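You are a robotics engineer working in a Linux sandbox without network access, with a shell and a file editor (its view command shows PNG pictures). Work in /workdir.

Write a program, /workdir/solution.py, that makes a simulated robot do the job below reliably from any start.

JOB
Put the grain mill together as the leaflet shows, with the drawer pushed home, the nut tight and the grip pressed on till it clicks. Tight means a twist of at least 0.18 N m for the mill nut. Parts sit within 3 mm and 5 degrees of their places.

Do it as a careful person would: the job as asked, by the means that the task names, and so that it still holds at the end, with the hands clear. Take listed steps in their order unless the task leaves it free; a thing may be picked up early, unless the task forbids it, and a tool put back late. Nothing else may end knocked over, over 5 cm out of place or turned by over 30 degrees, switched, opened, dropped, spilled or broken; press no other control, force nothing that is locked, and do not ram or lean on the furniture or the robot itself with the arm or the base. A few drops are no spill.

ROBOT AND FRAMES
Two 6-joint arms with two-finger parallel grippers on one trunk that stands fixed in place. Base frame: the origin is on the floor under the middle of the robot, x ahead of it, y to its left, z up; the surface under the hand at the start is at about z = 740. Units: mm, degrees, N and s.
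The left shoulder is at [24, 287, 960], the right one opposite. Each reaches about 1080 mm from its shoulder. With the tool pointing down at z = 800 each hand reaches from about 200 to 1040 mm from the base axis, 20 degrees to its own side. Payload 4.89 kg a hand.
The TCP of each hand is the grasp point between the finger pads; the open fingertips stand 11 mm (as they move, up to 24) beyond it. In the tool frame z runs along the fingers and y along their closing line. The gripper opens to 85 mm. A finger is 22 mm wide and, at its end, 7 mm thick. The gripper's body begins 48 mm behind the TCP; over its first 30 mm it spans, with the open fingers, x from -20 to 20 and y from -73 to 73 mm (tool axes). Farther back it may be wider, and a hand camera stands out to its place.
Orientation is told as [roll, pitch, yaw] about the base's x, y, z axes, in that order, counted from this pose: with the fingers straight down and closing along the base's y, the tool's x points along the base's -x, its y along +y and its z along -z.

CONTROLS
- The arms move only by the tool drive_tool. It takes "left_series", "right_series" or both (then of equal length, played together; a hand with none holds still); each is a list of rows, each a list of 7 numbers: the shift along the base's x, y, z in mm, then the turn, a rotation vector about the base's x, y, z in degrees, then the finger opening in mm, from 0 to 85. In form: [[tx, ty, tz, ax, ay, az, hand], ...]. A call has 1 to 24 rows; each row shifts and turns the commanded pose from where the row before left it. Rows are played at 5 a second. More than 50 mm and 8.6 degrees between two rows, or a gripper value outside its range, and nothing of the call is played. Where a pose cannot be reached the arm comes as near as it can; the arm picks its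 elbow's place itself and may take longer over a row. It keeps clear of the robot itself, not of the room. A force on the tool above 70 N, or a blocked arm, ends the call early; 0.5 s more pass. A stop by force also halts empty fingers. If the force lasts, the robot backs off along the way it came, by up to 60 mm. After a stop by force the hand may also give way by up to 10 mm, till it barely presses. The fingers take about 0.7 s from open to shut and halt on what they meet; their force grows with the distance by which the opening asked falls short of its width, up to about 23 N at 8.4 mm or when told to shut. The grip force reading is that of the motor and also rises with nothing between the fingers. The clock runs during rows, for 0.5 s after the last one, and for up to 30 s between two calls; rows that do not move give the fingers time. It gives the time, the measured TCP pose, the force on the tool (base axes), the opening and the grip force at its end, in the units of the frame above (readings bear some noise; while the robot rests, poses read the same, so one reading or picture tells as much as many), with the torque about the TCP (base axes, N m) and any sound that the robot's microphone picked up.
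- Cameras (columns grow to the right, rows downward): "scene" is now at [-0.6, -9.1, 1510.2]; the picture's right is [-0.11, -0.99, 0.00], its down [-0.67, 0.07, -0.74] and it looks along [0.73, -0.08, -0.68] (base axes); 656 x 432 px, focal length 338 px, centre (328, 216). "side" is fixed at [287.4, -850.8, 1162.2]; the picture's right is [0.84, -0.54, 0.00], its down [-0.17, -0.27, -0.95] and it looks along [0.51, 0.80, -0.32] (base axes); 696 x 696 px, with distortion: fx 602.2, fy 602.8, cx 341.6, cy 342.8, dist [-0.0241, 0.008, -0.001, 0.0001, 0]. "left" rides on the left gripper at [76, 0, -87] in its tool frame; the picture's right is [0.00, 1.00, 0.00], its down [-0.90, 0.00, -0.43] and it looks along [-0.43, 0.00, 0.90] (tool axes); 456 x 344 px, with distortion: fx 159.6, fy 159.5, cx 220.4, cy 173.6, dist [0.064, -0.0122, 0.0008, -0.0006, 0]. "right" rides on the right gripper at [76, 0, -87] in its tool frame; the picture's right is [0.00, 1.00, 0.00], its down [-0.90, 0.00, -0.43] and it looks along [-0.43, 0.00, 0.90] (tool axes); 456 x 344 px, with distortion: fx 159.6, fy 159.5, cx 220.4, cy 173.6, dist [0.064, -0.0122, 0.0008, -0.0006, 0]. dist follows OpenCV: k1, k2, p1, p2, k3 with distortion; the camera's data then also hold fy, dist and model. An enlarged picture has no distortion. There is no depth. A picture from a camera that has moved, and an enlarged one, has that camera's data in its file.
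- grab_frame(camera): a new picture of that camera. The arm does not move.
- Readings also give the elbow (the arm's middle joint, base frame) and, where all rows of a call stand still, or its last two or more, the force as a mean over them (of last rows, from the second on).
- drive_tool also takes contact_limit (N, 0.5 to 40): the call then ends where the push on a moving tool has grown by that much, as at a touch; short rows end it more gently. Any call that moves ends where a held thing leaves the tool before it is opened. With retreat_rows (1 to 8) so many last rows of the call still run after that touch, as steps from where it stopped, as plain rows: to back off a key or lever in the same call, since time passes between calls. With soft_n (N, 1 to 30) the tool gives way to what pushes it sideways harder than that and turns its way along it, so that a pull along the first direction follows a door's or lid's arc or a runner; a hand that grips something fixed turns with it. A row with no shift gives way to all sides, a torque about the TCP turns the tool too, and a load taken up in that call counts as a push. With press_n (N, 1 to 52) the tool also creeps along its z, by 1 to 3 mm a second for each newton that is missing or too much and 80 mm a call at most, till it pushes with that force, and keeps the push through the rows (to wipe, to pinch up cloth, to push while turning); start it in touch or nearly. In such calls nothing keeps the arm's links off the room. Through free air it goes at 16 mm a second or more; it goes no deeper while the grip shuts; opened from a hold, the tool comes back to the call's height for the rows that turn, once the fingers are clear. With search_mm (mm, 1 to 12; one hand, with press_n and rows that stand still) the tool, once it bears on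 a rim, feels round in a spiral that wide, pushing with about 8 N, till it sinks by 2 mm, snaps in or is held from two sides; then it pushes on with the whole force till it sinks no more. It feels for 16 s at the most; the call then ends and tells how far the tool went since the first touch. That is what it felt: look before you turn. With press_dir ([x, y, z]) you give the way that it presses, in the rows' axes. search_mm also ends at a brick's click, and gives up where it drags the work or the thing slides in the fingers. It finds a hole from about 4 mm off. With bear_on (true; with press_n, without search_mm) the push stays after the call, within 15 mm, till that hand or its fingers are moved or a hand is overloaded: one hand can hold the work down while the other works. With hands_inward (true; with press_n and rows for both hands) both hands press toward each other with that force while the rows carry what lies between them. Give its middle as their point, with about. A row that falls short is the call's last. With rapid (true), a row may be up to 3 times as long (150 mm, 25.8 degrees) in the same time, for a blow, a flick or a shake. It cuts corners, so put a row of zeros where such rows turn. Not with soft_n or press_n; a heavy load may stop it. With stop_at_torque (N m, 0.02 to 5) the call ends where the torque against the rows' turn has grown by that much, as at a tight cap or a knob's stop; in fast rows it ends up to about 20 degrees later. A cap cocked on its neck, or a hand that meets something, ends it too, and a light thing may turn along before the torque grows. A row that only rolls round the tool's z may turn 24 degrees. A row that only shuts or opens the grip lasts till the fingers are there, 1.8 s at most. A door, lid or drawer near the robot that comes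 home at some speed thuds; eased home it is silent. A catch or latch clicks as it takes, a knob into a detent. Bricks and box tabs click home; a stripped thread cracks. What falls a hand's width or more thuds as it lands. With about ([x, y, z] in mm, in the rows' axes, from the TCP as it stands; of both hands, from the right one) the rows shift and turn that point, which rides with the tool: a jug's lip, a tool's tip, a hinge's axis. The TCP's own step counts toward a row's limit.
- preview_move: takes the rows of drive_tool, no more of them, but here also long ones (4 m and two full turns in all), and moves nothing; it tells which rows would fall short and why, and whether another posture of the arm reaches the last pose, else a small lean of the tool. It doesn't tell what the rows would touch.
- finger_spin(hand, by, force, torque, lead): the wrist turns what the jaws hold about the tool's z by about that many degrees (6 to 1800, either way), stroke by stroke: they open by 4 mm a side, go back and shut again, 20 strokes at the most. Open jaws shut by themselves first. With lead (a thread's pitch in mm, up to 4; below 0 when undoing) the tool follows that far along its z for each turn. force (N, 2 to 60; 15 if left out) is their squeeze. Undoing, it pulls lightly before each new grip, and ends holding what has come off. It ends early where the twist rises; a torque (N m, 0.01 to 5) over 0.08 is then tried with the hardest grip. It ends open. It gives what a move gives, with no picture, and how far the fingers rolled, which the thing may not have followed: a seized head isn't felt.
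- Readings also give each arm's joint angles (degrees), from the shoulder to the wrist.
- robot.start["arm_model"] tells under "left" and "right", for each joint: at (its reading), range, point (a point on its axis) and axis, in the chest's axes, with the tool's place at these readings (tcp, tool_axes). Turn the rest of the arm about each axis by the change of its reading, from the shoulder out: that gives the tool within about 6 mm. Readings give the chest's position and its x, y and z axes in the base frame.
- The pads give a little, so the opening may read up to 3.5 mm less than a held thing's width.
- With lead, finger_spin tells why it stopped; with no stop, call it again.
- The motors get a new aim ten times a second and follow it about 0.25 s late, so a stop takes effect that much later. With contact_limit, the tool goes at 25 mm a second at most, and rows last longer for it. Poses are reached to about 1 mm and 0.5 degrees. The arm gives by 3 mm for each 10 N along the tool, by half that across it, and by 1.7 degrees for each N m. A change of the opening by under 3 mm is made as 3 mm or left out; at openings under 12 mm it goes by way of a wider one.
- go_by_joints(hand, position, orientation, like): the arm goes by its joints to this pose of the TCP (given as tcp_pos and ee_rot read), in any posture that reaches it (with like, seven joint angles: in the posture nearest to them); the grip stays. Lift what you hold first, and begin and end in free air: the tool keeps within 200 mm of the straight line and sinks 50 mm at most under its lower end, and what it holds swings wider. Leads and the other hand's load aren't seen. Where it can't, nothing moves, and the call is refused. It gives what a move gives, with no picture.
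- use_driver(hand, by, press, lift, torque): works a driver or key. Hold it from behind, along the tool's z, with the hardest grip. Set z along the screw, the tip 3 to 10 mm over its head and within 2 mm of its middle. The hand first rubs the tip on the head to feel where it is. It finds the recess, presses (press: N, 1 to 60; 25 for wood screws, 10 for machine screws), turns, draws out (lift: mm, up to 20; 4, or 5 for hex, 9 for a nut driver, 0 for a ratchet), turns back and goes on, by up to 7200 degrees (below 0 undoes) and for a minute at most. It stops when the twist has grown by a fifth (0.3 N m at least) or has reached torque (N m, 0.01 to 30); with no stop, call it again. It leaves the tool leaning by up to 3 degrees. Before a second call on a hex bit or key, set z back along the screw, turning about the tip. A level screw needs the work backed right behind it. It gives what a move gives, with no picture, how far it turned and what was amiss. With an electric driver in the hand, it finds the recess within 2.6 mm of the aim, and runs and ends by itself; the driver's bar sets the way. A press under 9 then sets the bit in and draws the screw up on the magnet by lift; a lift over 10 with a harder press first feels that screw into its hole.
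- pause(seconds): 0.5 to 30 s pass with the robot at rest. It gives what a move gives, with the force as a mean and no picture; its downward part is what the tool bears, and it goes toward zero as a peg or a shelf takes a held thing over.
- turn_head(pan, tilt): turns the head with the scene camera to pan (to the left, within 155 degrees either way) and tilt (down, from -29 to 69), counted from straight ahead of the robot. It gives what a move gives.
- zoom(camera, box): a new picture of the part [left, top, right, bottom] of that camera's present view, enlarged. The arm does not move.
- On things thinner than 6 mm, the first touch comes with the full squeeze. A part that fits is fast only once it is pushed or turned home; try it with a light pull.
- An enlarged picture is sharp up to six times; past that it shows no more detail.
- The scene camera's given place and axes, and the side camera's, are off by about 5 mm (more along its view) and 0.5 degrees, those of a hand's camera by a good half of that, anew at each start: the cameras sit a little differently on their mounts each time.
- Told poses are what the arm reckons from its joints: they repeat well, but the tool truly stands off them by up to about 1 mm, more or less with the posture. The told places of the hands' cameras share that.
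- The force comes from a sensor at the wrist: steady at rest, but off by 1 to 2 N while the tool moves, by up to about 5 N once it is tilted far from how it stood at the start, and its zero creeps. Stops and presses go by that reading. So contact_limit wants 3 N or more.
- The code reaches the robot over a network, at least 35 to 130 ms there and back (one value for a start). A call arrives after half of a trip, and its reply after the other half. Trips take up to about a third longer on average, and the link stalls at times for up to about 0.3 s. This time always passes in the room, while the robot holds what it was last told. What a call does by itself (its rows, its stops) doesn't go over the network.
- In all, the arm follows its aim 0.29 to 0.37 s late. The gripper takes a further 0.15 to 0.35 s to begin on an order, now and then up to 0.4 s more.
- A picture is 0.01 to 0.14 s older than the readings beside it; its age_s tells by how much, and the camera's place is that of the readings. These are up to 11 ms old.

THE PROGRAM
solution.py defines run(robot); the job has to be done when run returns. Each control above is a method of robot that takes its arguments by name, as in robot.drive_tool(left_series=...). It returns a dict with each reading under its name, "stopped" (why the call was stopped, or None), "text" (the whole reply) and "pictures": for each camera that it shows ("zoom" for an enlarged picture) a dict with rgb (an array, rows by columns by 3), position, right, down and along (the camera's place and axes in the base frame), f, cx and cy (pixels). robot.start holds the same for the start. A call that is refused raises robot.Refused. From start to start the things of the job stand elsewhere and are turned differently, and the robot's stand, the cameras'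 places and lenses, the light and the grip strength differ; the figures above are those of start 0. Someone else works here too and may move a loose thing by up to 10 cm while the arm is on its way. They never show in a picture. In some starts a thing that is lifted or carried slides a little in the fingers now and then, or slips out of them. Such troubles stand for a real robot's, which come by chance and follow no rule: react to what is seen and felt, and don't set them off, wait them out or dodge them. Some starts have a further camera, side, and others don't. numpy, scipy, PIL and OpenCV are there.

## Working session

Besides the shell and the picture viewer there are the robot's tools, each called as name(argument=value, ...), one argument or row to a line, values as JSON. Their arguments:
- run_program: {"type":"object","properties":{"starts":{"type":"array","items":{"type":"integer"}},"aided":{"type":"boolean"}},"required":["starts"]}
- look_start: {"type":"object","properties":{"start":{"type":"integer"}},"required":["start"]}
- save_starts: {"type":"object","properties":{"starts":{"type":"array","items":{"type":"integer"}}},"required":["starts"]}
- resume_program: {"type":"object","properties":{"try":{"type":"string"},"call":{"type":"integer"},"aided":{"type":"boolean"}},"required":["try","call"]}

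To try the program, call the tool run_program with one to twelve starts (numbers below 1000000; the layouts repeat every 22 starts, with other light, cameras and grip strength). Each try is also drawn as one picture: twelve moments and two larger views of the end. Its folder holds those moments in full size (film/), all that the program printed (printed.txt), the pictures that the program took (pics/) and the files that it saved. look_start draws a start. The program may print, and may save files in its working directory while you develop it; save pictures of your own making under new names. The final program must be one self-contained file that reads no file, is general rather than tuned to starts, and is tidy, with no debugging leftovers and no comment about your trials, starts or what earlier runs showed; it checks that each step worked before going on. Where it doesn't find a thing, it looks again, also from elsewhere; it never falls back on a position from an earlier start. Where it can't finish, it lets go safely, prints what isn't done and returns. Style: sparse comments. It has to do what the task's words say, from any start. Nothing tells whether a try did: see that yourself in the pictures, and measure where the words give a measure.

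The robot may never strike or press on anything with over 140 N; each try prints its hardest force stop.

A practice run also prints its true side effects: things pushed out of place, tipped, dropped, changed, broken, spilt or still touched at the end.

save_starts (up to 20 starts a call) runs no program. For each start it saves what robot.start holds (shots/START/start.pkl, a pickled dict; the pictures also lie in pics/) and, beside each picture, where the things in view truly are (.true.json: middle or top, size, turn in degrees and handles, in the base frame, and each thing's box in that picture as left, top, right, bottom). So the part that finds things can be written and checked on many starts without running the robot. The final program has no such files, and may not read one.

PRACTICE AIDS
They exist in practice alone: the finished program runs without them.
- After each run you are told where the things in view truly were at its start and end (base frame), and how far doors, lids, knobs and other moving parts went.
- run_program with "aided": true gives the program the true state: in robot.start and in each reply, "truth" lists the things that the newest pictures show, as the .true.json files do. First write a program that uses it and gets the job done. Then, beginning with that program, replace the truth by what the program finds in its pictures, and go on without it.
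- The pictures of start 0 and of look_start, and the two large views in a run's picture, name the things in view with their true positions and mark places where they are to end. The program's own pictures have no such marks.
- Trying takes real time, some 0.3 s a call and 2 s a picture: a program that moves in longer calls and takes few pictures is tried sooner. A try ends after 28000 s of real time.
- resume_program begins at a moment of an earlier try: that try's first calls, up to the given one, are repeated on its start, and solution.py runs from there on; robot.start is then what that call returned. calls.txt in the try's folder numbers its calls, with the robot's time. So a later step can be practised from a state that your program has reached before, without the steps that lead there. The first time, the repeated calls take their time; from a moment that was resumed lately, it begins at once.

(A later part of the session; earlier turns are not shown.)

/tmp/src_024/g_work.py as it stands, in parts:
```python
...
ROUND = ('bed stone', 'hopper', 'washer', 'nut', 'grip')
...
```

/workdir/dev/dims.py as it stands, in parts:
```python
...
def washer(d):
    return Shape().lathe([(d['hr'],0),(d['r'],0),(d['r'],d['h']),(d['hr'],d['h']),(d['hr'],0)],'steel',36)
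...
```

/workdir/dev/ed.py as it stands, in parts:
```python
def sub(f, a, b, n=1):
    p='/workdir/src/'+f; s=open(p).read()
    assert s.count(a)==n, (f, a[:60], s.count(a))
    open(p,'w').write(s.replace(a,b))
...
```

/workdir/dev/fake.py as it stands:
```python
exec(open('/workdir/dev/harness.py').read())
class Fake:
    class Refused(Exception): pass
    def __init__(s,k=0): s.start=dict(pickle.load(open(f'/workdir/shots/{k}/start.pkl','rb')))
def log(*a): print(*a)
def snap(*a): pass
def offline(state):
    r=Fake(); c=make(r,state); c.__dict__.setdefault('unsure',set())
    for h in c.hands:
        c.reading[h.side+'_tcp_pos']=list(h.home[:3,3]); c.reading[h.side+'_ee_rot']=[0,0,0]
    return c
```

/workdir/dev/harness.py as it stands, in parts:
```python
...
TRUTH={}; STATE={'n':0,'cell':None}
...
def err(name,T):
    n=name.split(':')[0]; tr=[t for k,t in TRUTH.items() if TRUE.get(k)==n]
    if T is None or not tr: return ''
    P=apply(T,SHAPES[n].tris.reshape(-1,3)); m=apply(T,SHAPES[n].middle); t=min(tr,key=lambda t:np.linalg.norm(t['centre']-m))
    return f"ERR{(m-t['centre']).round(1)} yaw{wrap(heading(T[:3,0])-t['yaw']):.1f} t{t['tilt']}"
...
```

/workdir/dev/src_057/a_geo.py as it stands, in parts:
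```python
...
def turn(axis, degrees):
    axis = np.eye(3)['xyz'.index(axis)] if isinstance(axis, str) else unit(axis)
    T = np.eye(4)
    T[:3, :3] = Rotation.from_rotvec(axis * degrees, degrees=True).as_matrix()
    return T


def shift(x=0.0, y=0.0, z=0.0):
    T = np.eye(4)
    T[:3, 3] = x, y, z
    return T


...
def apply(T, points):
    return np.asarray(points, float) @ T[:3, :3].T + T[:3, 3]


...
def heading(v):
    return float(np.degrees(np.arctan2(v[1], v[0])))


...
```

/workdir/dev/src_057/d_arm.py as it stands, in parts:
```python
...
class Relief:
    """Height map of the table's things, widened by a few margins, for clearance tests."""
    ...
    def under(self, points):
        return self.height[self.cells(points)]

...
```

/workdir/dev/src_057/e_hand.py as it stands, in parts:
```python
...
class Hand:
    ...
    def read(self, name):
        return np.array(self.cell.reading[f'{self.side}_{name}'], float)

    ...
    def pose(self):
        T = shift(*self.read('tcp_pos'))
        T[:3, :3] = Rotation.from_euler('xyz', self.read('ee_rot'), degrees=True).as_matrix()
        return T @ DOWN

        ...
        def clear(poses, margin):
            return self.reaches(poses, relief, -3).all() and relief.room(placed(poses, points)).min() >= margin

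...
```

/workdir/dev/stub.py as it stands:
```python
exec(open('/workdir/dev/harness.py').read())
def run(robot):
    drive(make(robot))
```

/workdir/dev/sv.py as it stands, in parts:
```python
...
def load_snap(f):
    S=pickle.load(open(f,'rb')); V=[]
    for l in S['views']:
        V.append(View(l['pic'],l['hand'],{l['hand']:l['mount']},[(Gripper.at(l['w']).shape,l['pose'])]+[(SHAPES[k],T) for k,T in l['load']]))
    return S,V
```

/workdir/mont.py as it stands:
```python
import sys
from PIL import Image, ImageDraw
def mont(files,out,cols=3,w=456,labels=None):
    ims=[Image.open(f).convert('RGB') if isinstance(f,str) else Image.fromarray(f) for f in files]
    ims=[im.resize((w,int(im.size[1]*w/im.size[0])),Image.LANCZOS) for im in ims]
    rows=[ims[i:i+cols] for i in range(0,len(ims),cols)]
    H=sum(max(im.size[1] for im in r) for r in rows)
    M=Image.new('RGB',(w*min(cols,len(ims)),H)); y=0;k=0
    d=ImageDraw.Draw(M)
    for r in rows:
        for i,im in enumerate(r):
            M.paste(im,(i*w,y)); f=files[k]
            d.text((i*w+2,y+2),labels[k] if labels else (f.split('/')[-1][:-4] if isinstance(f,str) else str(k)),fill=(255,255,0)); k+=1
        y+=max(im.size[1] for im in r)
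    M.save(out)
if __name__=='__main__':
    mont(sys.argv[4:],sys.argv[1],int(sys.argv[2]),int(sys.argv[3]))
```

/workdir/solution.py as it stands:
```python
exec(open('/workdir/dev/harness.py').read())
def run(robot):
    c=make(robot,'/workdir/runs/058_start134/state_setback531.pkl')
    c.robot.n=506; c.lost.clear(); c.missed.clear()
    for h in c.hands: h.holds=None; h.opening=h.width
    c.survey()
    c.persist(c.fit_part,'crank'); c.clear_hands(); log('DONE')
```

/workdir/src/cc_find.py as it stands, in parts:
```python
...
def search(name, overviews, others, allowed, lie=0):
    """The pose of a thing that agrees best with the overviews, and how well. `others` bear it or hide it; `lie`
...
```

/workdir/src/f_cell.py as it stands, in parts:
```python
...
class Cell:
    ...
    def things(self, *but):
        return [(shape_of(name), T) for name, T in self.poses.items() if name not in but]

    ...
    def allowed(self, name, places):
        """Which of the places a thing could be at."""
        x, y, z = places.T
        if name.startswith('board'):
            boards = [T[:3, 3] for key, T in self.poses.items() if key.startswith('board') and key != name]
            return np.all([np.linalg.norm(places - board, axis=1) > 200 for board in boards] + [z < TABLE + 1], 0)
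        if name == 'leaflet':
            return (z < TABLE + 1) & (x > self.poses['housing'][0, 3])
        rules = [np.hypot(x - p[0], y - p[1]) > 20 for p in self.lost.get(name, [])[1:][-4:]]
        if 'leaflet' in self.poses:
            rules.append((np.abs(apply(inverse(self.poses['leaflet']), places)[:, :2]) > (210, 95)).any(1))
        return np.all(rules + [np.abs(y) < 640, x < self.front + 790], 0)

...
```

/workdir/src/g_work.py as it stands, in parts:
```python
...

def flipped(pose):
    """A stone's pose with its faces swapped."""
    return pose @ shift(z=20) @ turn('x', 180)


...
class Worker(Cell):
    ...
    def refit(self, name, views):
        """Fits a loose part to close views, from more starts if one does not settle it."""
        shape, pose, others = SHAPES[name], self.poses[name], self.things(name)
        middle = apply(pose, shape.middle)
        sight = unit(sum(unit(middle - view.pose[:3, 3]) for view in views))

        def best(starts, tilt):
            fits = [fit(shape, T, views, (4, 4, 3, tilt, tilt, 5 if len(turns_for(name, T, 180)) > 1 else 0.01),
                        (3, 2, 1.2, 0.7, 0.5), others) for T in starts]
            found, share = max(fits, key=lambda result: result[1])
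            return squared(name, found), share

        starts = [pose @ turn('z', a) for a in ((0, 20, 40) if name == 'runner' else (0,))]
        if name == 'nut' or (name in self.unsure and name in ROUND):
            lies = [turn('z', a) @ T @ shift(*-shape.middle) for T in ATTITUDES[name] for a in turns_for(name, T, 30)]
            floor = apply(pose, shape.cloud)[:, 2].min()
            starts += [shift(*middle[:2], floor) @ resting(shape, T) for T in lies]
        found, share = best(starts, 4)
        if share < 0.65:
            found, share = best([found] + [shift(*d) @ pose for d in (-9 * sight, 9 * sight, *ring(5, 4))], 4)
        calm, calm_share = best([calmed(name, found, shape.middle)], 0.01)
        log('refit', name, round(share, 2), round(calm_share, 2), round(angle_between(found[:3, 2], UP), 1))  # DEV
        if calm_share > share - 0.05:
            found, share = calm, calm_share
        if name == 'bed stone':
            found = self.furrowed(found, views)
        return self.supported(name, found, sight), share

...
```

```bash
cd /workdir; grep "crank\|SETBACK" runs/060_start134/log.txt | grep -v refit| cut -c1-180
```

```text
 945.4 find crank 0.48 ERR[-19.9   9.5   0.3] yaw0.9 t93
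 974.3 study crank 0.57 0.62 moved [-0.   0.3 -0. ] tilt 90.0 ERR[-19.9   9.9   0.2] yaw0.4 t93
 978.6 study crank 0.51 0.6 moved [-0.3  0.3 -0. ] tilt 90.0 ERR[-20.3   9.9   0.2] yaw0.6 t93
 978.6 plan crank Way inf None None
 985.0 study crank 0.5 0.59 moved [ 0.4 -0.1 -0. ] tilt 90.0 ERR[-19.9   9.7   0.2] yaw0.7 t93
 990.1 study crank 0.49 0.61 moved [-0.1 -0.2  0. ] tilt 90.0 ERR[-20.4   9.7   0.2] yaw0.7 t93
 990.1 plan crank Way inf None None
 990.1 plan crank WayAside 10.8 left (array([-0.03, -0.07, -1.  ]), array([ 0., -4., 16.]), 5.0)
1005.7 study crank 0.58 0.64 moved [ 0.3 -0.2 -0. ] tilt 90.0 ERR[-20.    9.5   0.2] yaw0.6 t93
1008.0 study crank 0.54 0.61 moved [ 0.4 -0.2 -0. ] tilt 90.0 ERR[-20.    9.5   0.2] yaw0.8 t93
1008.0 plan crank WayAside 10.6 left (array([-0.03, -0.07, -1.  ]), array([ 0., -4., 16.]), 5.0)
1026.6 closed crank 8.2 43.4 [ 1.6 -0.3 -0.2] [ 0.2  0.6 -0.5]
1028.5 load crank 0.59 [ 2.36  0.47 -2.48] [-4.4  3.2 -0.9] ERR[-21.    8.    2.9] yaw0.6 t90
1045.3 put down crank [603.51 360.88 781.6 ] askew 41 tool [-0.74  0.22 -0.64] [ 0.3 -0.5  6.8]
1063.7 still crank 0.23 ERR[-10.1   5.3  32.6] yaw1.0 t93
1063.7 find crank 0.55 ERR[16.7 32.1  6.6] yaw-0.6 t93
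1093.2 study crank 0.49 0.51 moved [1.3 3.  1.6] tilt 91.0 ERR[18.  35.1  0.5] yaw-0.4 t93
1097.5 study crank 0.31 0.28 moved [2.2 2.7 2.1] tilt 91.4 ERR[18.9 34.7  1.1] yaw-0.4 t93
1097.5 SETBACK the crank is not where it was
1122.0 find crank 0.27 ERR[-17.9   6.4  -8.7] yaw-0.9 t93
1163.8 rummage crank 0.35 ERR[-12.3  24.5   0.1] yaw0.4 t93 90
1163.8 rummage crank 0.32 ERR[-28.9  -5.9  -0.8] yaw-179.2 t93 88
1163.8 rummage crank 0.25 ERR[-17.7   6.5  -8.8] yaw-1.4 t93 168
1198.6 study crank 0.49 0.58 moved [ -7.1 -13.9  -0. ] tilt 90.0 ERR[-19.4  10.6   0.2] yaw-0.1 t93
1203.7 study crank 0.48 0.6 moved [ -7.6 -14.4  -0. ] tilt 90.0 ERR[-20.   10.1   0.2] yaw-0.0 t93
1203.7 plan crank Way inf None None
1209.9 study crank 0.49 0.57 moved [ 0.6  0.3 -0. ] tilt 90.0 ERR[-19.4  10.4   0.2] yaw0.0 t93
1215.0 study crank 0.49 0.6 moved [-0.   0.1 -0. ] tilt 90.0 ERR[-20.   10.2   0.2] yaw0.0 t93
1215.0 plan crank Way inf None None
1215.0 plan crank WayAside 10.8 left (array([-0.03, -0.06, -1.  ]), array([ 0., -4., 16.]), 5.0)
1229.2 study crank 0.63 0.67 moved [-0.3 -0.1  0.5] tilt 88.6 ERR[-20.2  10.1   0.7] yaw-0.2 t93
1231.4 study crank 0.53 0.61 moved [ 0.2 -0.2 -0. ] tilt 90.0 ERR[-19.8  10.    0.2] yaw0.2 t93
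1231.4 plan crank WayAside 10.6 left (array([-0.03, -0.06, -1.  ]), array([ 0., -4., 16.]), 5.0)
1249.3 closed crank 8.2 43.4 [0.1 0.  0. ] [-0.1 -0.5  0.3]
1251.2 load crank 0.66 [ 1.29  0.41 -2.34] [-2.1  0.8 -1.1] ERR[-20.7   8.6   2.5] yaw1.3 t90
1267.4 put down crank [603.29 361.61 782.06] askew 43 tool [-0.74  0.22 -0.64] [-0.4  0.4  9.4]
1285.8 still crank 0.23 ERR[-13.    9.5  32.9] yaw-1.9 t93
1285.8 find crank 0.51 ERR[-20.2   9.6   3.5] yaw1.6 t93
1317.2 study crank 0.57 0.64 moved [ 0.1  0.1 -0.6] tilt 86.9 ERR[-20.1   9.6   1.3] yaw0.3 t93
1321.5 study crank 0.55 0.64 moved [ 1.  -0.5 -1.6] tilt 90.0 ERR[-19.2   9.1   0.2] yaw0.7 t93
1321.5 plan crank Way inf None None
1321.5 plan crank WayAside 10.8 left (array([-0.03, -0.07, -1.  ]), array([ 0.,  4., 16.]), 5.0)
1336.6 study crank 0.6 0.68 moved [-0.1  0.2  0.8] tilt 88.5 ERR[-19.3   9.3   1. ] yaw0.7 t93
1339.0 study crank 0.5 0.6 moved [ 0.2 -0.6  0. ] tilt 90.0 ERR[-19.    8.5   0.2] yaw1.4 t93
1339.0 plan crank WayAside 10.6 left (array([-0.03, -0.07, -1.  ]), array([ 0.,  4., 16.]), 5.0)
1355.7 closed crank 8.2 43.6 [ 0.6  0.7 -0.9] [-0.1  0.1  0.4]
1357.6 load crank 0.72 [-0.07 -1.27 -1.85] [ 2.4  1.6 -0. ] ERR[-21.   10.    1.8] yaw0.4 t90
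1370.1 put down crank [599.89 363.91 757.9 ] askew 43 tool [-0.45  0.54 -0.71] [-0.4 -0.4  2.7]
1389.2 still crank 0.09 ERR[-22.8  23.4  23.2] yaw7.3 t173
1389.2 find crank 0.61 ERR[-1.6 -1.1  0. ] yaw0.1 t173
1414.7 study crank 0.78 0.8 moved [ 0.9  0.9 -0. ] tilt 172.6 ERR[-0.7 -0.2 -0.1] yaw-0.2 t173
1418.8 study crank 0.73 0.78 moved [ 0.3  0.9 -0. ] tilt 172.6 ERR[-1.3 -0.1 -0.1] yaw-0.3 t173
1418.8 plan crank Way inf None None
1418.8 plan crank WayAside 7.5 left (array([ 0.64,  0.36, -0.68]), array([-3.,  0., 12.]), 1.0)
1430.2 study crank 0.74 0.77 moved [0.6 0.6 0. ] tilt 172.6 ERR[-0.8  0.5 -0.1] yaw-0.3 t173
1432.4 study crank 0.74 0.8 moved [ 1.6  0.9 -0. ] tilt 172.6 ERR[ 0.2  0.8 -0.1] yaw-0.3 t173
1432.4 plan crank WayAside 7.3 left (array([ 0.64,  0.37, -0.68]), array([-3.,  0., 12.]), 1.0)
1448.2 closed crank 33.9 43.3 [ 0.7  2.9 -1.2] [ 0.   0.  -0.2]
1450.1 load crank 0.75 [ 1.02 -0.04 -3.23] [ 0.7  0.2 -0.7] ERR[-1.8 -0.5  0.7] yaw-0.2 t173
1469.9 put down crank [619.35 393.22 798.84] askew 50 tool [-0.77 -0.64 -0.  ] [  0.3  -0.3 -14.8]
1488.6 still crank 0.19 ERR[-6.  -4.6 42.9] yaw-0.0 t0
1488.6 find crank 0.69 ERR[-1.2 -0.4 -0.1] yaw0.2 t0
1521.3 study crank 0.79 0.84 moved [ 0.2 -0.4  1.5] tilt 0.0 ERR[-1.  -0.8  1.4] yaw0.1 t0
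1525.5 study crank 0.82 0.9 moved [ 0.3 -0.3  1.3] tilt 0.0 ERR[-0.9 -0.7  1.2] yaw0.2 t0
1525.5 plan crank Way 7.2 left (array([-0.07, -0.16, -0.98]), array([-1.,  0., 24.]), 2.7)
1532.5 study crank 0.82 0.8 moved [-0.3 -1.3 10.3] tilt 0.0 ERR[-1.3 -2.  11.5] yaw0.1 t0
1534.7 study crank 0.8 0.76 moved [-0.5 -1.9 10.3] tilt 0.0 ERR[-1.5 -2.6 11.5] yaw0.1 t0
1534.7 plan crank Way 3.2 left (array([-0.,  0., -1.]), array([ 0.,  0., 24.]), 2.0)
1537.3 study crank 0.77 0.83 moved [  0.6   1.9 -10.1] tilt 0.0 ERR[-0.9 -0.8  1.4] yaw0.1 t0
1537.3 plan crank Way 7.5 left (array([-0.13, -0.32, -0.94]), array([-1., -0., 24.]), 3.3)
1540.2 study crank 0.77 0.86 moved [-0.   0.1 -0.1] tilt 0.0 ERR[-0.9 -0.7  1.4] yaw0.1 t0
1552.1 closed crank 30.8 43.0 [ 0.9 -0.3  3. ] [0.5 0.8 1.4]
1554.0 load crank 0.78 [-0.06  0.41 -0.72] [-0.6 -1.2 -0.4] ERR[-0.7 -0.6  1.7] yaw0.1 t0
1568.6 load crank 0.73 [-1.3  -1.36 -0.46] [0.9 0.5 0.4] ERR[-1.3 -0.5  1.6] yaw-0.1 t1
1580.2 bears crank [ 0.5 -0.3  0.3] [-0.3  1.4 -2.9]
1587.4 confirm crank 0.78 [-0.8 -1.  -0.7] 0.4 0.2 ERR[-0.5 -0.8  1.4] yaw0.2 t0
```

```bash
cd /workdir; export OMP_NUM_THREADS=1; ls runs/060_start134/ | grep study_crank | grep pkl | tr '\n' ' '; cat dev/sv.py; cat dev/env.py | head -40
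```

```text
snap_002_study_crank.pkl snap_003_study_crank.pkl snap_004_study_crank.pkl snap_005_study_crank.pkl snap_006_study_crank.pkl snap_007_study_crank.pkl snap_010_study_crank.pkl snap_011_study_crank.pkl snap_015_study_crank.pkl snap_016_study_crank.pkl snap_017_study_crank.pkl snap_018_study_crank.pkl snap_019_study_crank.pkl snap_020_study_crank.pkl snap_023_study_crank.pkl snap_024_study_crank.pkl snap_025_study_crank.pkl snap_026_study_crank.pkl snap_029_study_crank.pkl snap_030_study_crank.pkl snap_031_study_crank.pkl snap_032_study_crank.pkl snap_035_study_crank.pkl snap_036_study_crank.pkl snap_037_study_crank.pkl snap_038_study_crank.pkl snap_039_study_crank.pkl snap_040_study_crank.pkl exec(open('/workdir/dev/env.py').read())
def load(run,s):
    S=pickle.load(open(f'/workdir/runs/{run}_start{s}/survey.pkl','rb')); m=S.get('mounts',{'left':np.eye(4),'right':np.eye(4)})
    V=[View(l['pic'],l['hand'],m,[(Gripper.at(l['w']).shape,l['pose'])]) for l in S['views']]
    return S,V
def true_pose(t):
    n=TRUE[t['name']]; s=SHAPES[n]
    return shift(*t['centre'])@turn('z',t['yaw'])@shift(*-s.middle)
def load_snap(f):
    S=pickle.load(open(f,'rb')); V=[]
    for l in S['views']:
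        V.append(View(l['pic'],l['hand'],{l['hand']:l['mount']},[(Gripper.at(l['w']).shape,l['pose'])]+[(SHAPES[k],T) for k,T in l['load']]))
    return S,V
import sys,glob,os,pickle,json,time
sys.path[:0]=['/workdir','/workdir/dev']
for _f in sorted(glob.glob('/workdir/src/*.py')): exec(compile(open(_f).read(),_f,'exec'))
from mont import mont
TRUE={'mill housing':'housing','flour drawer':'drawer','bed stone':'bed stone','runner stone':'runner','hopper':'hopper','crank':'crank','thrust washer':'washer','mill nut':'nut','crank grip':'grip','stone board':'board','crank board':'board','mill leaflet':'leaflet'}
def overlay(v,items,z=1,col=(255,0,0)):
    im=cv2.resize(v.rgb,None,fx=z,fy=z,interpolation=cv2.INTER_CUBIC)
    for s,T in items:
        idx=v.outline(s,T,most=900)
        if len(idx)==0: continue
        uv=v.project(s,T,idx)[1]
        for u in uv: cv2.circle(im,tuple(int(x) for x in np.round(((u+.5)*z-.5)*8)),4,col,-1,cv2.LINE_AA,3)
    return im
```

```bash
cd /workdir; export OMP_NUM_THREADS=1; cat > /tmp/t.py <<'E'
exec(open('/workdir/dev/fake.py').read()); exec(open('/workdir/dev/sv.py').read().split('\n',1)[1])
c=offline('/workdir/runs/058_start134/state_setback531.pkl')
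for n in (2,3,5,10,11,15,16,23,24,29,30,35,36,37):
    S,V=load_snap(f'/workdir/runs/060_start134/snap_{n:03d}_study_crank.pkl'); c.poses=dict(S['poses']); TRUTH.update(S['truth'])
    T=S['fit'][0]; sh=SHAPES['crank']
    r=[fit(sh,P,V,(4,4,3,4,4,5),(3,2,1.2,.7,.5),c.things('crank')) for P in (T,T@shift(z=7.8)@turn('x',180))]
    print(n,len(V),[(round(s,2),err('crank',P)) for P,s in r])
S,V=load_snap(f'/workdir/runs/060_start134/snap_036_study_crank.pkl'); c.poses=dict(S['poses'])
T=S['fit'][0]; pts=apply(T,SHAPES['crank'].cloud); rel=Relief(c.things('crank')); u=rel.under(pts); print(pts[u>741].round(), u[u>741])
for k,v in c.poses.items(): print(k,v[:3,3].round(1),round(heading(v[:3,0])))
E
python /tmp/t.py
```

```text
2 1 [(np.float64(0.59), 'ERR[-20.3   9.1   1.3] yaw0.4 t93'), (np.float64(0.67), 'ERR[-0.5 -0.8  1.2] yaw0.5 t93')]
3 2 [(np.float64(0.48), 'ERR[-20.2   9.2   1.6] yaw0.9 t93'), (np.float64(0.74), 'ERR[-1.1 -0.2  0.6] yaw0.1 t93')]
5 2 [(np.float64(0.51), 'ERR[-20.8   9.3   2.4] yaw0.8 t93'), (np.float64(0.8), 'ERR[-1.4 -0.4  0.9] yaw0.2 t93')]
10 1 [(np.float64(0.46), 'ERR[20.  37.   0.1] yaw-0.4 t93'), (np.float64(0.48), 'ERR[ 0.3 47.8 -0.7] yaw-0.2 t93')]
11 2 [(np.float64(0.31), 'ERR[18.9 36.1 -2. ] yaw-0.4 t93'), (np.float64(0.3), 'ERR[-0.8 46.2 -1.5] yaw-0.5 t93')]
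15 1 [(np.float64(0.47), 'ERR[-20.9   9.9   3.2] yaw0.0 t93'), (np.float64(0.83), 'ERR[-1.7 -0.4  1.5] yaw-0.5 t93')]
16 2 [(np.float64(0.51), 'ERR[-20.2   9.8   2.1] yaw0.2 t93'), (np.float64(0.78), 'ERR[-1.2 -0.3  0.3] yaw-0.5 t93')]
23 1 [(np.float64(0.62), 'ERR[-19.9   9.9   2.2] yaw0.3 t93'), (np.float64(0.79), 'ERR[-0.3 -0.3  1.2] yaw0.4 t93')]
24 2 [(np.float64(0.51), 'ERR[-19.5   9.4   2. ] yaw1.1 t93'), (np.float64(0.83), 'ERR[-0.5 -0.5  0.9] yaw0.4 t93')]
29 1 [(np.float64(0.8), 'ERR[-1.5 -1.   2.5] yaw-0.3 t173'), (np.float64(0.76), 'ERR[-4.  -1.5 23.5] yaw-0.2 t173')]
30 2 [(np.float64(0.76), 'ERR[-1.2 -0.9  1.6] yaw-0.2 t173'), (np.float64(0.67), 'ERR[-3.7 -1.9 22.8] yaw-0.2 t173')]
35 1 [(np.float64(0.8), 'ERR[-1.  -0.9  1.8] yaw0.0 t0'), (np.float64(0.77), 'ERR[ -0.9  -0.6 -20.9] yaw0.2 t0')]
36 2 [(np.float64(0.82), 'ERR[-0.8 -0.7  1.3] yaw0.1 t0'), (np.float64(0.77), 'ERR[ -0.7  -0.7 -20.2] yaw0.2 t0')]
37 1 [(np.float64(0.82), 'ERR[-0.7 -0.6  2.2] yaw0.2 t0'), (np.float64(0.86), 'ERR[ -0.9  -0.5 -19.3] yaw0.1 t0')]
[[629. 402. 741.]
 [629. 403. 749.]
 [632. 401. 741.]
 [622. 407. 741.]
 [622. 407. 749.]
 [625. 406. 741.]
 [625. 406. 749.]
 [625. 400. 749.]
 [628. 397. 741.]
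 [629. 396. 749.]
 [614. 406. 741.]
 [614. 406. 749.]
 [615. 406. 741.]
 [615. 406. 749.]
 [623. 400. 741.]
 [623. 400. 749.]
 [623. 399. 741.]
 [623. 399. 749.]
 [627. 395. 741.]
 [627. 395. 749.]
 [629. 392. 741.]
 [629. 392. 749.]
 [613. 398. 741.]
 [613. 398. 749.]
 [614. 398. 741.]
 [614. 398. 749.]
 [628. 388. 741.]
 [628. 388. 749.]
 [609. 400. 749.]
 [611. 393. 741.]
 [611. 393. 749.]
 [625. 383. 741.]
 [625. 383. 749.]
 [626. 383. 741.]
 [626. 383. 749.]] [751.61 751.61 751.61 751.61 751.61 751.61 751.61 751.61 751.61 751.61 751.61 751.61 751.61 751.61 751.61 751.61 751.61 751.61 751.61 751.61 751.61 751.61 751.61 751.61 751.61 751.61 751.61 751.61
 751.61 751.61 751.61 751.61 751.61 751.61 751.61]
housing [638.  133.5 742.5] 59
board:1 [853.2 369.1 740.2] 90
board:2 [ 835.9 -104.1  740.4] 90
leaflet [1114.2   97.4  740.9] -87
rests [ 835.9 -104.1  740.4] -90
nut [ 718.3 -173.4  750.9] 13
grip [ 956.  -295.4  748.8] -12
washer [621.  394.9 747.8] 0
drawer [680.4 108.5 756.2] 59
bed stone [637.9 134.  826.5] 59
runner [637.9 134.1 847. ] 0
hopper [637.9 133.9 823.5] -21
crank [619.1 390.7 740. ] -139
```

View /workdir/runs/060_start134/snap_038_study_crank.jpg

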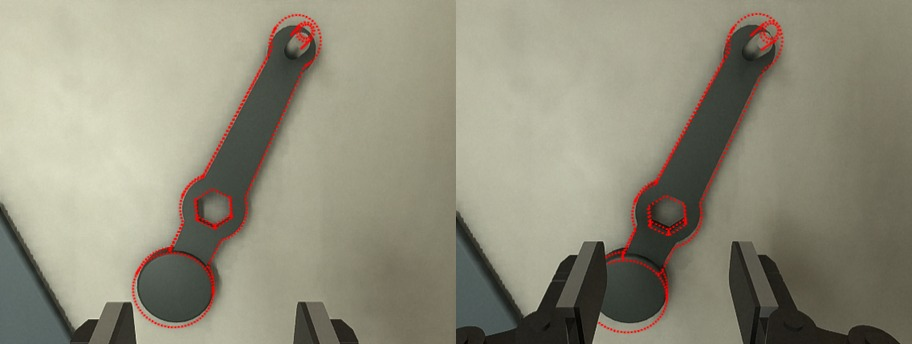

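```bash
cd /workdir; grep "washer" runs/060_start134/log.txt | cut -c1-180; echo; grep -h "still washer\|find washer" runs/05[0-7]*/log.txt | awk '{print $2,$4}' | sort | uniq -c | awk '{printf "%s:%s x%s  ",$2,$3,$1}'; echo;  grep -H "find washer" runs/0[4-5]*/log.txt | python -c "
import sys,re
import numpy as np
for l in sys.stdin:
    m=re.search(r'ERR\[(.*?)\]',l)
    if m and np.abs(np.array(m.group(1).split(),float))[:2].max()>8: print(l.strip()[:150])
"
```

```text
 945.4 still washer 0.42 ERR[-0.2  1.   0.1] yaw89.8 t0
1063.7 still washer 0.59 ERR[-0.   0.8  0.1] yaw90.3 t0
1122.0 still washer 0.67 ERR[-0.2  1.5  0.4] yaw90.2 t0
1285.8 still washer 0.58 ERR[0.1 0.9 0. ] yaw90.4 t0
1389.2 still washer 0.67 ERR[-0.2  1.5  0.2] yaw90.1 t0
1488.6 still washer 0.36 ERR[-0.   1.3 -0.1] yaw90.1 t0
1488.6 find washer 0.54 ERR[-216.   568.9  -16.1] yaw90.0 t0

find:0.36 x1  find:0.55 x1  find:0.58 x2  find:0.61 x2  find:0.63 x1  find:0.65 x2  find:0.66 x2  find:0.67 x2  find:0.68 x4  find:0.69 x2  find:0.7 x3  find:0.71 x4  find:0.72 x2  find:0.73 x1  find:0.74 x2  find:0.75 x1  find:0.76 x1  find:0.78 x1  find:0.8 x1  find:0.81 x1  find:0.83 x1  still:0.36 x1  still:0.42 x1  still:0.46 x1  still:0.5 x1  still:0.51 x1  still:0.52 x1  still:0.53 x1  still:0.54 x1  still:0.56 x2  still:0.58 x6  still:0.6 x2  still:0.61 x2  still:0.62 x1  still:0.63 x1  still:0.64 x1  still:0.66 x2  still:0.67 x1  still:0.68 x1  still:0.69 x4  still:0.71 x1  still:0.72 x1  still:0.76 x1  still:0.8 x2  still:0.82 x1  still:0.84 x1  
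runs/046_start21/log.txt:1222.8 find washer 0.32 ERR[  88.   -36.6 -177.2] yaw-117.6 t0
runs/046_start21/log.txt:1733.3 find washer 0.34 ERR[ -99.1  206.  -180.3] yaw-101.1 t44
runs/046_start21/log.txt:1843.7 find washer 0.33 ERR[  78.3  351.7 -189.5] yaw149.4 t44
```

```bash
cd /workdir; export OMP_NUM_THREADS=1; cat > /tmp/e.py <<'E'
exec(open('/workdir/dev/ed.py').read())
sub('g_work.py',"""        if name == 'nut' or (name in self.unsure and name in ROUND):
""","""        if name == 'crank' and abs(pose[2, 2]) < 0.5:
            # On its edge the crank shows little but a line.
            starts = [T @ shift(x) for T in (pose, flipped(pose, 7.8)) for x in range(-40, 41, 10)]
        if name == 'nut' or (name in self.unsure and name in ROUND):
""")
sub('g_work.py','''def flipped(pose):
    """A stone's pose with its faces swapped."""
    return pose @ shift(z=20) @ turn('x', 180)
''','''def flipped(pose, thickness=20.0):
    """A flat part's pose with its faces swapped."""
    return pose @ shift(z=thickness) @ turn('x', 180)
''')
sub('f_cell.py',"""        rules = [np.hypot(x - p[0], y - p[1]) > 20 for p in self.lost.get(name, [])[1:][-4:]]
""","""        refuted = self.lost.get(name, [])[1:][-4:]
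        if name == 'washer':
            # The holes in these parts resemble a washer.
            refuted += [self.poses[key][:3, 3] for key in {'crank', 'bed stone'} & set(self.poses) - set(self.fitted)]
        rules = [np.hypot(x - p[0], y - p[1]) > 20 for p in refuted]
""")
E
python /tmp/e.py;  awk 'length>120 && !/# DEV$/ {print FILENAME": "FNR}' src/*.py
cat > /tmp/t.py <<'E'
exec(open('/workdir/dev/fake.py').read()); exec(open('/workdir/dev/sv.py').read().split('\n',1)[1])
c=offline('/workdir/runs/058_start134/state_setback531.pkl'); c.unsure.clear()
for n in (2,3,5,10,11,15,16,23,24):
    S,V=load_snap(f'/workdir/runs/060_start134/snap_{n:03d}_study_crank.pkl'); c.poses=dict(S['poses']); TRUTH.update(S['truth'])
    t=time.time(); P,s=c.refit('crank',V); print(n,round(s,2),err('crank',P),round(time.time()-t,1))
# nearest distance washer - crank origin / bed stone at the starts
import glob
for f in sorted(glob.glob('/workdir/shots/*/pics/*scene*.true.json')+glob.glob('/workdir/shots/*/*scene*.true.json'))[:3]: print(f)
print({'crank', 'bed stone'} & set(c.poses) - set(c.fitted), c.fitted)
E
python /tmp/t.py | grep -v ^refit
```

```text
2 0.66 ERR[-0.3 -0.2  0.3] yaw0.5 t93 0.4
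3 0.74 ERR[-1.1 -0.1  0.3] yaw0.1 t93 1.0
5 0.8 ERR[-1.4 -0.1  0.1] yaw0.2 t93 1.0
10 0.75 ERR[-0.4 -0.4  0.3] yaw-0.3 t93 0.4
11 0.75 ERR[-1.3 -0.1 -0. ] yaw-0.4 t93 0.9
15 0.83 ERR[-1.   0.2 -0.1] yaw-0.5 t93 0.5
16 0.78 ERR[-1.2 -0.3  0.2] yaw-0.5 t93 0.8
23 0.79 ERR[-0.1 -1.1  0.3] yaw0.6 t93 0.4
24 0.83 ERR[-0.4 -0.7  0. ] yaw0.4 t93 1.0
/workdir/shots/0/pics/000_scene.true.json
/workdir/shots/1/pics/000_scene.true.json
/workdir/shots/10/pics/000_scene.true.json
{'crank'} ['drawer', 'bed stone', 'runner', 'hopper']
```

resume_program(
  try="058_start134",
  call=506,
  aided=true,
)

```text
start 134: the program ran to its end; ended at 1192 s after 125 calls; force stops 0; side effects: none; picture: runs/061_start134/film.png
truly, at the start (base frame, mm): mill housing middle [798.0, 135.0, 841.0], turned 87.0 degrees; bed stone middle [726.0, 350.0, 758.0], turned -155.0 degrees; runner stone middle [780.0, 430.0, 790.0], turned -90.0 degrees; hopper middle [919.0, 372.0, 795.0], turned -112.0 degrees; crank middle [922.0, -77.0, 771.0], turned -90.0 degrees; thrust washer middle [837.0, -174.0, 758.0], turned -90.0 degrees; flour drawer middle [770.0, -48.0, 774.0], turned 156.0 degrees; crank grip middle [976.0, -301.0, 753.0], turned -141.0 degrees; mill nut middle [719.0, -174.0, 756.0], turned -74.0 degrees; stone board middle [855.0, 370.0, 744.0], turned -90.0 degrees
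truly, at the end (base frame, mm): mill housing middle [639.0, 134.0, 841.0], turned 59.0 degrees; runner stone middle [639.0, 134.0, 886.0], turned -120.0 degrees; hopper middle [639.0, 133.0, 868.0], turned -140.0 degrees; crank middle [646.0, 145.0, 935.0], turned 60.0 degrees; thrust washer middle [837.0, -174.0, 758.0], turned -90.0 degrees; flour drawer middle [654.0, 126.0, 780.0], turned 59.0 degrees; crank grip middle [976.0, -301.0, 753.0], turned -141.0 degrees; mill nut middle [719.0, -174.0, 756.0], turned -74.0 degrees
```

```bash
cd /workdir; grep "crank\|SETBACK\|DONE" runs/061_start134/log.txt | grep -v refit| cut -c1-180
```

```text
 945.5 find crank 0.48 ERR[-20.    9.5   0.3] yaw0.9 t93
 981.9 study crank 0.66 0.74 moved [19.6 -9.9  0.1] tilt 90.0 ERR[-0.4 -0.4  0.3] yaw0.5 t93
 986.5 study crank 0.74 0.84 moved [18.7 -9.5 -0.1] tilt 93.3 ERR[-1.3 -0.1  0.1] yaw0.2 t93
 986.5 plan crank Way inf None None
 993.2 study crank 0.83 0.85 moved [ 0.4 -0.2 -0.1] tilt 93.4 ERR[-0.9 -0.2  0. ] yaw0.2 t93
 998.6 study crank 0.8 0.84 moved [ 0.   0.2 -0.2] tilt 93.4 ERR[-1.3  0.1 -0. ] yaw0.2 t93
 998.6 plan crank Way inf None None
 998.6 plan crank WayAside 10.8 left (array([-0.09, -0.04, -1.  ]), array([ 0.,  4., 16.]), 5.0)
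1018.1 study crank 0.84 0.88 moved [ 0.2 -0.2  0.6] tilt 93.7 ERR[-1.1 -0.1  0.6] yaw0.3 t93
1020.6 study crank 0.83 0.87 moved [ 0.2 -0.2  0.3] tilt 94.1 ERR[-1.1 -0.1  0.3] yaw0.3 t93
1020.6 plan crank WayAside 10.6 left (array([-0.1 , -0.04, -0.99]), array([ 0.,  4., 16.]), 5.0)
1042.6 closed crank 8.2 43.4 [ 0.7 -0.1  0.4] [-0.4  0.4 -0. ]
1044.6 load crank 0.83 [0.67 0.48 0.02] [-0.1  0.6  0. ] ERR[-1.3 -1.2  1. ] yaw0.3 t94
1067.8 put down crank [ 590.8  -354.08  770.88] askew 45 tool [ 0.42 -0.64 -0.64] [ 0.7 -0.5  2.3]
1086.8 still crank 0.12 ERR[ -2.1 -10.4  30.4] yaw-1.6 t0
1086.8 find crank 0.68 ERR[ 0.2 -0.5 -0. ] yaw0.0 t0
1118.1 study crank 0.86 0.89 moved [ 1.   2.2 -0. ] tilt 0.0 ERR[ 1.2  1.7 -0.1] yaw0.3 t0
1122.3 study crank 0.82 0.92 moved [ 0.7  2.  -0. ] tilt 0.0 ERR[ 0.9  1.5 -0.1] yaw0.3 t0
1122.3 plan crank Way 3.3 right (array([ 0.,  0., -1.]), array([ 0., -0., 24.]), 2.0)
1127.9 study crank 0.87 0.91 moved [-0.3  0.2 -0. ] tilt 0.0 ERR[ 0.6  1.7 -0.1] yaw0.3 t0
1130.2 study crank 0.83 0.88 moved [-0.2  0.3  0. ] tilt 0.0 ERR[ 0.7  1.8 -0.1] yaw0.3 t0
1130.2 plan crank Way 3.2 right (array([ 0.,  0., -1.]), array([ 0., -0., 24.]), 2.0)
1140.1 closed crank 31.2 43.4 [-0.7  1.1 -0.8] [ 0.8 -0.  -0.1]
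1142.0 load crank 0.82 [-0.19  1.12 -1.71] [-0.3 -1.  -1.5] ERR[-0.1  1.2  1.8] yaw-0.1 t0
1157.0 load crank 0.8 [ 0.34 -0.37 -0.08] [ 0.5  0.6 -0.1] ERR[-0.6  0.8  2. ] yaw0.5 t1
1167.0 bears crank [0.5 0.1 7.7] [-0.8  1.3 -3.5]
1167.0 load crank 0.8 [ 0.24 -0.55 -0.42] [-0.1 -0.1  0.1] ERR[0.3 0.8 2. ] yaw-0.2 t1
1177.6 bears crank [-0.8 -0.7  0.4] [-0.5  1.7 -3.1]
1184.9 confirm crank 0.77 [-0.8 -0.7 -0.6] 0.4 -0.1 ERR[0.1 1.4 1.1] yaw-0.3 t0
1192.0 DONE
```

```bash
cd /workdir; cp dev/stub.py solution.py; rm -rf dev/src_061; cp -r src dev/src_061
```

```text
(no output)
```

run_program(
  starts=[164,146,147,148,149,150],
  aided=true,
)

```text
start 164: the program ran to its end; ended at 1390 s after 655 calls; force stops 0; side effects: none; picture: runs/062_start164/film.png
truly, at the start (base frame, mm): mill housing middle [790.0, 22.0, 841.0], turned 95.0 degrees; bed stone middle [747.0, 252.0, 758.0], turned -177.0 degrees; runner stone middle [738.0, 330.0, 790.0], turned -83.0 degrees; hopper middle [895.0, 279.0, 795.0], turned 99.0 degrees; crank middle [955.0, -188.0, 770.0], turned 118.0 degrees; thrust washer middle [855.0, -280.0, 758.0], turned -90.0 degrees; flour drawer middle [803.0, -165.0, 774.0], turned -90.0 degrees; crank grip middle [951.0, -315.0, 761.0], turned -20.0 degrees; mill nut middle [776.0, -268.0, 756.0], turned 12.0 degrees; crank board middle [855.0, -210.0, 748.0], turned -90.0 degrees; stone board middle [819.0, 280.0, 744.0], turned -83.0 degrees
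truly, at the end (base frame, mm): mill housing middle [626.0, 27.0, 841.0], turned 122.0 degrees; bed stone middle [627.0, 27.0, 834.0], turned 122.0 degrees; runner stone middle [626.0, 26.0, 886.0], turned -119.0 degrees; hopper middle [626.0, 27.0, 868.0], turned 83.0 degrees; crank middle [619.0, 37.0, 935.0], turned 122.0 degrees; thrust washer middle [626.0, 26.0, 930.0], turned -71.0 degrees; flour drawer middle [640.0, 36.0, 780.0], turned 122.0 degrees; crank grip middle [581.0, 98.0, 949.0], turned -24.0 degrees; mill nut middle [626.0, 27.0, 940.0], turned 101.0 degrees
Setback: the crank cannot be placed from this grasp.
Setback: the crank slipped out of the fingers.
Setback: the crank slipped out of the fingers.
DONE 1389.9

start 146: the program ran to its end; ended at 889 s after 427 calls; force stops 0; side effects: none; picture: runs/062_start146/film.png
truly, at the start (base frame, mm): mill housing middle [768.0, -33.0, 841.0], turned -87.0 degrees; bed stone middle [618.0, 181.0, 758.0], turned 10.0 degrees; runner stone middle [651.0, 265.0, 790.0], turned -85.0 degrees; hopper middle [782.0, 258.0, 795.0], turned 132.0 degrees; crank middle [840.0, -233.0, 771.0], turned -90.0 degrees; thrust washer middle [755.0, -330.0, 758.0], turned -90.0 degrees; flour drawer middle [703.0, -215.0, 774.0], turned -90.0 degrees; crank grip middle [935.0, -353.0, 753.0], turned -180.0 degrees; mill nut middle [686.0, -298.0, 756.0], turned 8.0 degrees; crank board middle [755.0, -260.0, 748.0], turned -90.0 degrees; stone board middle [731.0, 212.0, 744.0], turned -85.0 degrees
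truly, at the end (base frame, mm): mill housing middle [625.0, -31.0, 841.0], turned -76.0 degrees; bed stone middle [625.0, -31.0, 834.0], turned -77.0 degrees; runner stone middle [625.0, -31.0, 886.0], turned -77.0 degrees; hopper middle [625.0, -32.0, 868.0], turned 99.0 degrees; crank middle [629.0, -44.0, 935.0], turned -77.0 degrees; thrust washer middle [624.0, -31.0, 929.0], turned -70.0 degrees; flour drawer middle [608.0, -35.0, 780.0], turned -76.0 degrees; crank grip middle [645.0, -114.0, 948.0], turned 155.0 degrees; mill nut middle [625.0, -31.0, 939.0], turned -37.0 degrees
truly, parts that move: light switch rocker turns from -7 (shut) to 7 (open) degrees: -7 at the start, -7 to -7 on the way, -7 at the end
DONE 888.8

start 147: the program ran to its end; ended at 914 s after 431 calls; force stops 0; side effects: none; picture: runs/062_start147/film.png
truly, at the start (base frame, mm): mill housing middle [840.0, -34.0, 841.0], turned 2.0 degrees; bed stone middle [716.0, 170.0, 757.0], turned -149.0 degrees; runner stone middle [774.0, 310.0, 790.0], turned -90.0 degrees; hopper middle [891.0, 268.0, 795.0], turned -113.0 degrees; crank middle [940.0, -233.0, 771.0], turned -90.0 degrees; thrust washer middle [855.0, -330.0, 758.0], turned -90.0 degrees; flour drawer middle [833.0, -229.0, 774.0], turned -173.0 degrees; crank grip middle [954.0, -422.0, 753.0], turned -176.0 degrees; mill nut middle [700.0, -319.0, 748.0], turned -150.0 degrees; stone board middle [849.0, 250.0, 744.0], turned -90.0 degrees; crank board middle [855.0, -260.0, 748.0], turned -90.0 degrees
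truly, at the end (base frame, mm): mill housing middle [654.0, -34.0, 841.0], turned -14.0 degrees; bed stone middle [654.0, -35.0, 834.0], turned 166.0 degrees; runner stone middle [654.0, -35.0, 886.0], turned -133.0 degrees; hopper middle [654.0, -35.0, 868.0], turned -140.0 degrees; crank middle [667.0, -38.0, 935.0], turned -13.0 degrees; thrust washer middle [654.0, -35.0, 929.0], turned -69.0 degrees; flour drawer middle [650.0, -51.0, 780.0], turned -14.0 degrees; crank grip middle [736.0, -55.0, 948.0], turned -69.0 degrees; mill nut middle [654.0, -34.0, 939.0], turned 162.0 degrees
truly, parts that move: light switch rocker turns from -7 (shut) to 7 (open) degrees: -7 at the start, -7 to -7 on the way, -7 at the end
DONE 914.0

start 148: the program ran to its end; ended at 955 s after 462 calls; force stops 0; side effects: none; picture: runs/062_start148/film.png
truly, at the start (base frame, mm): mill housing middle [875.0, 130.0, 841.0], turned -90.0 degrees; bed stone middle [716.0, 322.0, 758.0], turned -161.0 degrees; runner stone middle [757.0, 449.0, 790.0], turned -86.0 degrees; hopper middle [896.0, 341.0, 795.0], turned -28.0 degrees; crank middle [981.0, -183.0, 763.0], turned -168.0 degrees; thrust washer middle [873.0, -195.0, 758.0], turned -89.0 degrees; flour drawer middle [761.0, -75.0, 774.0], turned -117.0 degrees; crank grip middle [845.0, -251.0, 759.0], turned -61.0 degrees; mill nut middle [701.0, -176.0, 748.0], turned 51.0 degrees; crank board middle [872.0, -125.0, 748.0], turned -89.0 degrees; stone board middle [836.0, 395.0, 744.0], turned -86.0 degrees
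truly, at the end (base frame, mm): mill housing middle [645.0, 129.0, 841.0], turned -98.0 degrees; bed stone middle [645.0, 129.0, 834.0], turned -99.0 degrees; runner stone middle [645.0, 129.0, 886.0], turned -98.0 degrees; hopper middle [645.0, 130.0, 868.0], turned -43.0 degrees; crank middle [643.0, 116.0, 935.0], turned -98.0 degrees; thrust washer middle [645.0, 130.0, 929.0], turned -66.0 degrees; flour drawer middle [628.0, 131.0, 780.0], turned -98.0 degrees; crank grip middle [633.0, 45.0, 948.0], turned -72.0 degrees; mill nut middle [645.0, 129.0, 939.0], turned -37.0 degrees
truly, parts that move: light switch rocker turns from -7 (shut) to 7 (open) degrees: -7 at the start, -7 to -7 on the way, -7 at the end
DONE 955.1

start 149: the program ran to its end; ended at 977 s after 465 calls; force stops 0; side effects: none; picture: runs/062_start149/film.png
truly, at the start (base frame, mm): mill housing middle [657.0, -30.0, 841.0], turned -92.0 degrees; bed stone middle [516.0, 139.0, 756.0], turned -66.0 degrees; runner stone middle [583.0, 293.0, 790.0], turned -90.0 degrees; hopper middle [687.0, 246.0, 795.0], turned -12.0 degrees; crank middle [623.0, -367.0, 766.0], turned 72.0 degrees; thrust washer middle [658.0, -330.0, 758.0], turned -88.0 degrees; flour drawer middle [603.0, -215.0, 774.0], turned -90.0 degrees; crank grip middle [717.0, -202.0, 761.0], turned -7.0 degrees; mill nut middle [499.0, -213.0, 748.0], turned -179.0 degrees; stone board middle [658.0, 233.0, 744.0], turned -90.0 degrees; crank board middle [655.0, -260.0, 748.0], turned -90.0 degrees; mill leaflet middle [916.0, 0.0, 873.0], turned -93.0 degrees
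truly, at the end (base frame, mm): mill housing middle [656.0, -30.0, 841.0], turned -92.0 degrees; bed stone middle [656.0, -29.0, 834.0], turned -92.0 degrees; runner stone middle [656.0, -30.0, 886.0], turned -91.0 degrees; hopper middle [656.0, -30.0, 868.0], turned -27.0 degrees; crank middle [656.0, -43.0, 935.0], turned -92.0 degrees; thrust washer middle [657.0, -29.0, 929.0], turned -35.0 degrees; flour drawer middle [639.0, -29.0, 780.0], turned -92.0 degrees; crank grip middle [653.0, -115.0, 949.0], turned -88.0 degrees; mill nut middle [656.0, -30.0, 939.0], turned 47.0 degrees
truly, parts that move: light switch rocker turns from -7 (shut) to 7 (open) degrees: -7 at the start, -7 to -7 on the way, -7 at the end
DONE 977.0

start 150: the program ran to its end; ended at 913 s after 456 calls; force stops 0; side effects: none; picture: runs/062_start150/film.png
truly, at the start (base frame, mm): mill housing middle [755.0, -27.0, 841.0], turned -83.0 degrees; bed stone middle [846.0, 169.0, 758.0], turned 22.0 degrees; runner stone middle [660.0, 288.0, 790.0], turned -77.0 degrees; hopper middle [826.0, 312.0, 795.0], turned -14.0 degrees; crank middle [861.0, -227.0, 767.0], turned 64.0 degrees; thrust washer middle [755.0, -330.0, 758.0], turned -90.0 degrees; flour drawer middle [703.0, -215.0, 774.0], turned -90.0 degrees; crank grip middle [934.0, -414.0, 753.0], turned 147.0 degrees; mill nut middle [714.0, -303.0, 756.0], turned -89.0 degrees; crank board middle [755.0, -260.0, 748.0], turned -90.0 degrees; stone board middle [747.0, 246.0, 744.0], turned -77.0 degrees
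truly, at the end (base frame, mm): mill housing middle [626.0, -24.0, 841.0], turned -79.0 degrees; bed stone middle [626.0, -25.0, 834.0], turned -79.0 degrees; runner stone middle [626.0, -25.0, 886.0], turned -79.0 degrees; hopper middle [626.0, -24.0, 868.0], turned -47.0 degrees; crank middle [629.0, -38.0, 935.0], turned -80.0 degrees; thrust washer middle [626.0, -24.0, 929.0], turned -71.0 degrees; flour drawer middle [609.0, -27.0, 780.0], turned -79.0 degrees; crank grip middle [641.0, -109.0, 949.0], turned 175.0 degrees; mill nut middle [626.0, -24.0, 939.0], turned -139.0 degrees
DONE 912.6
```

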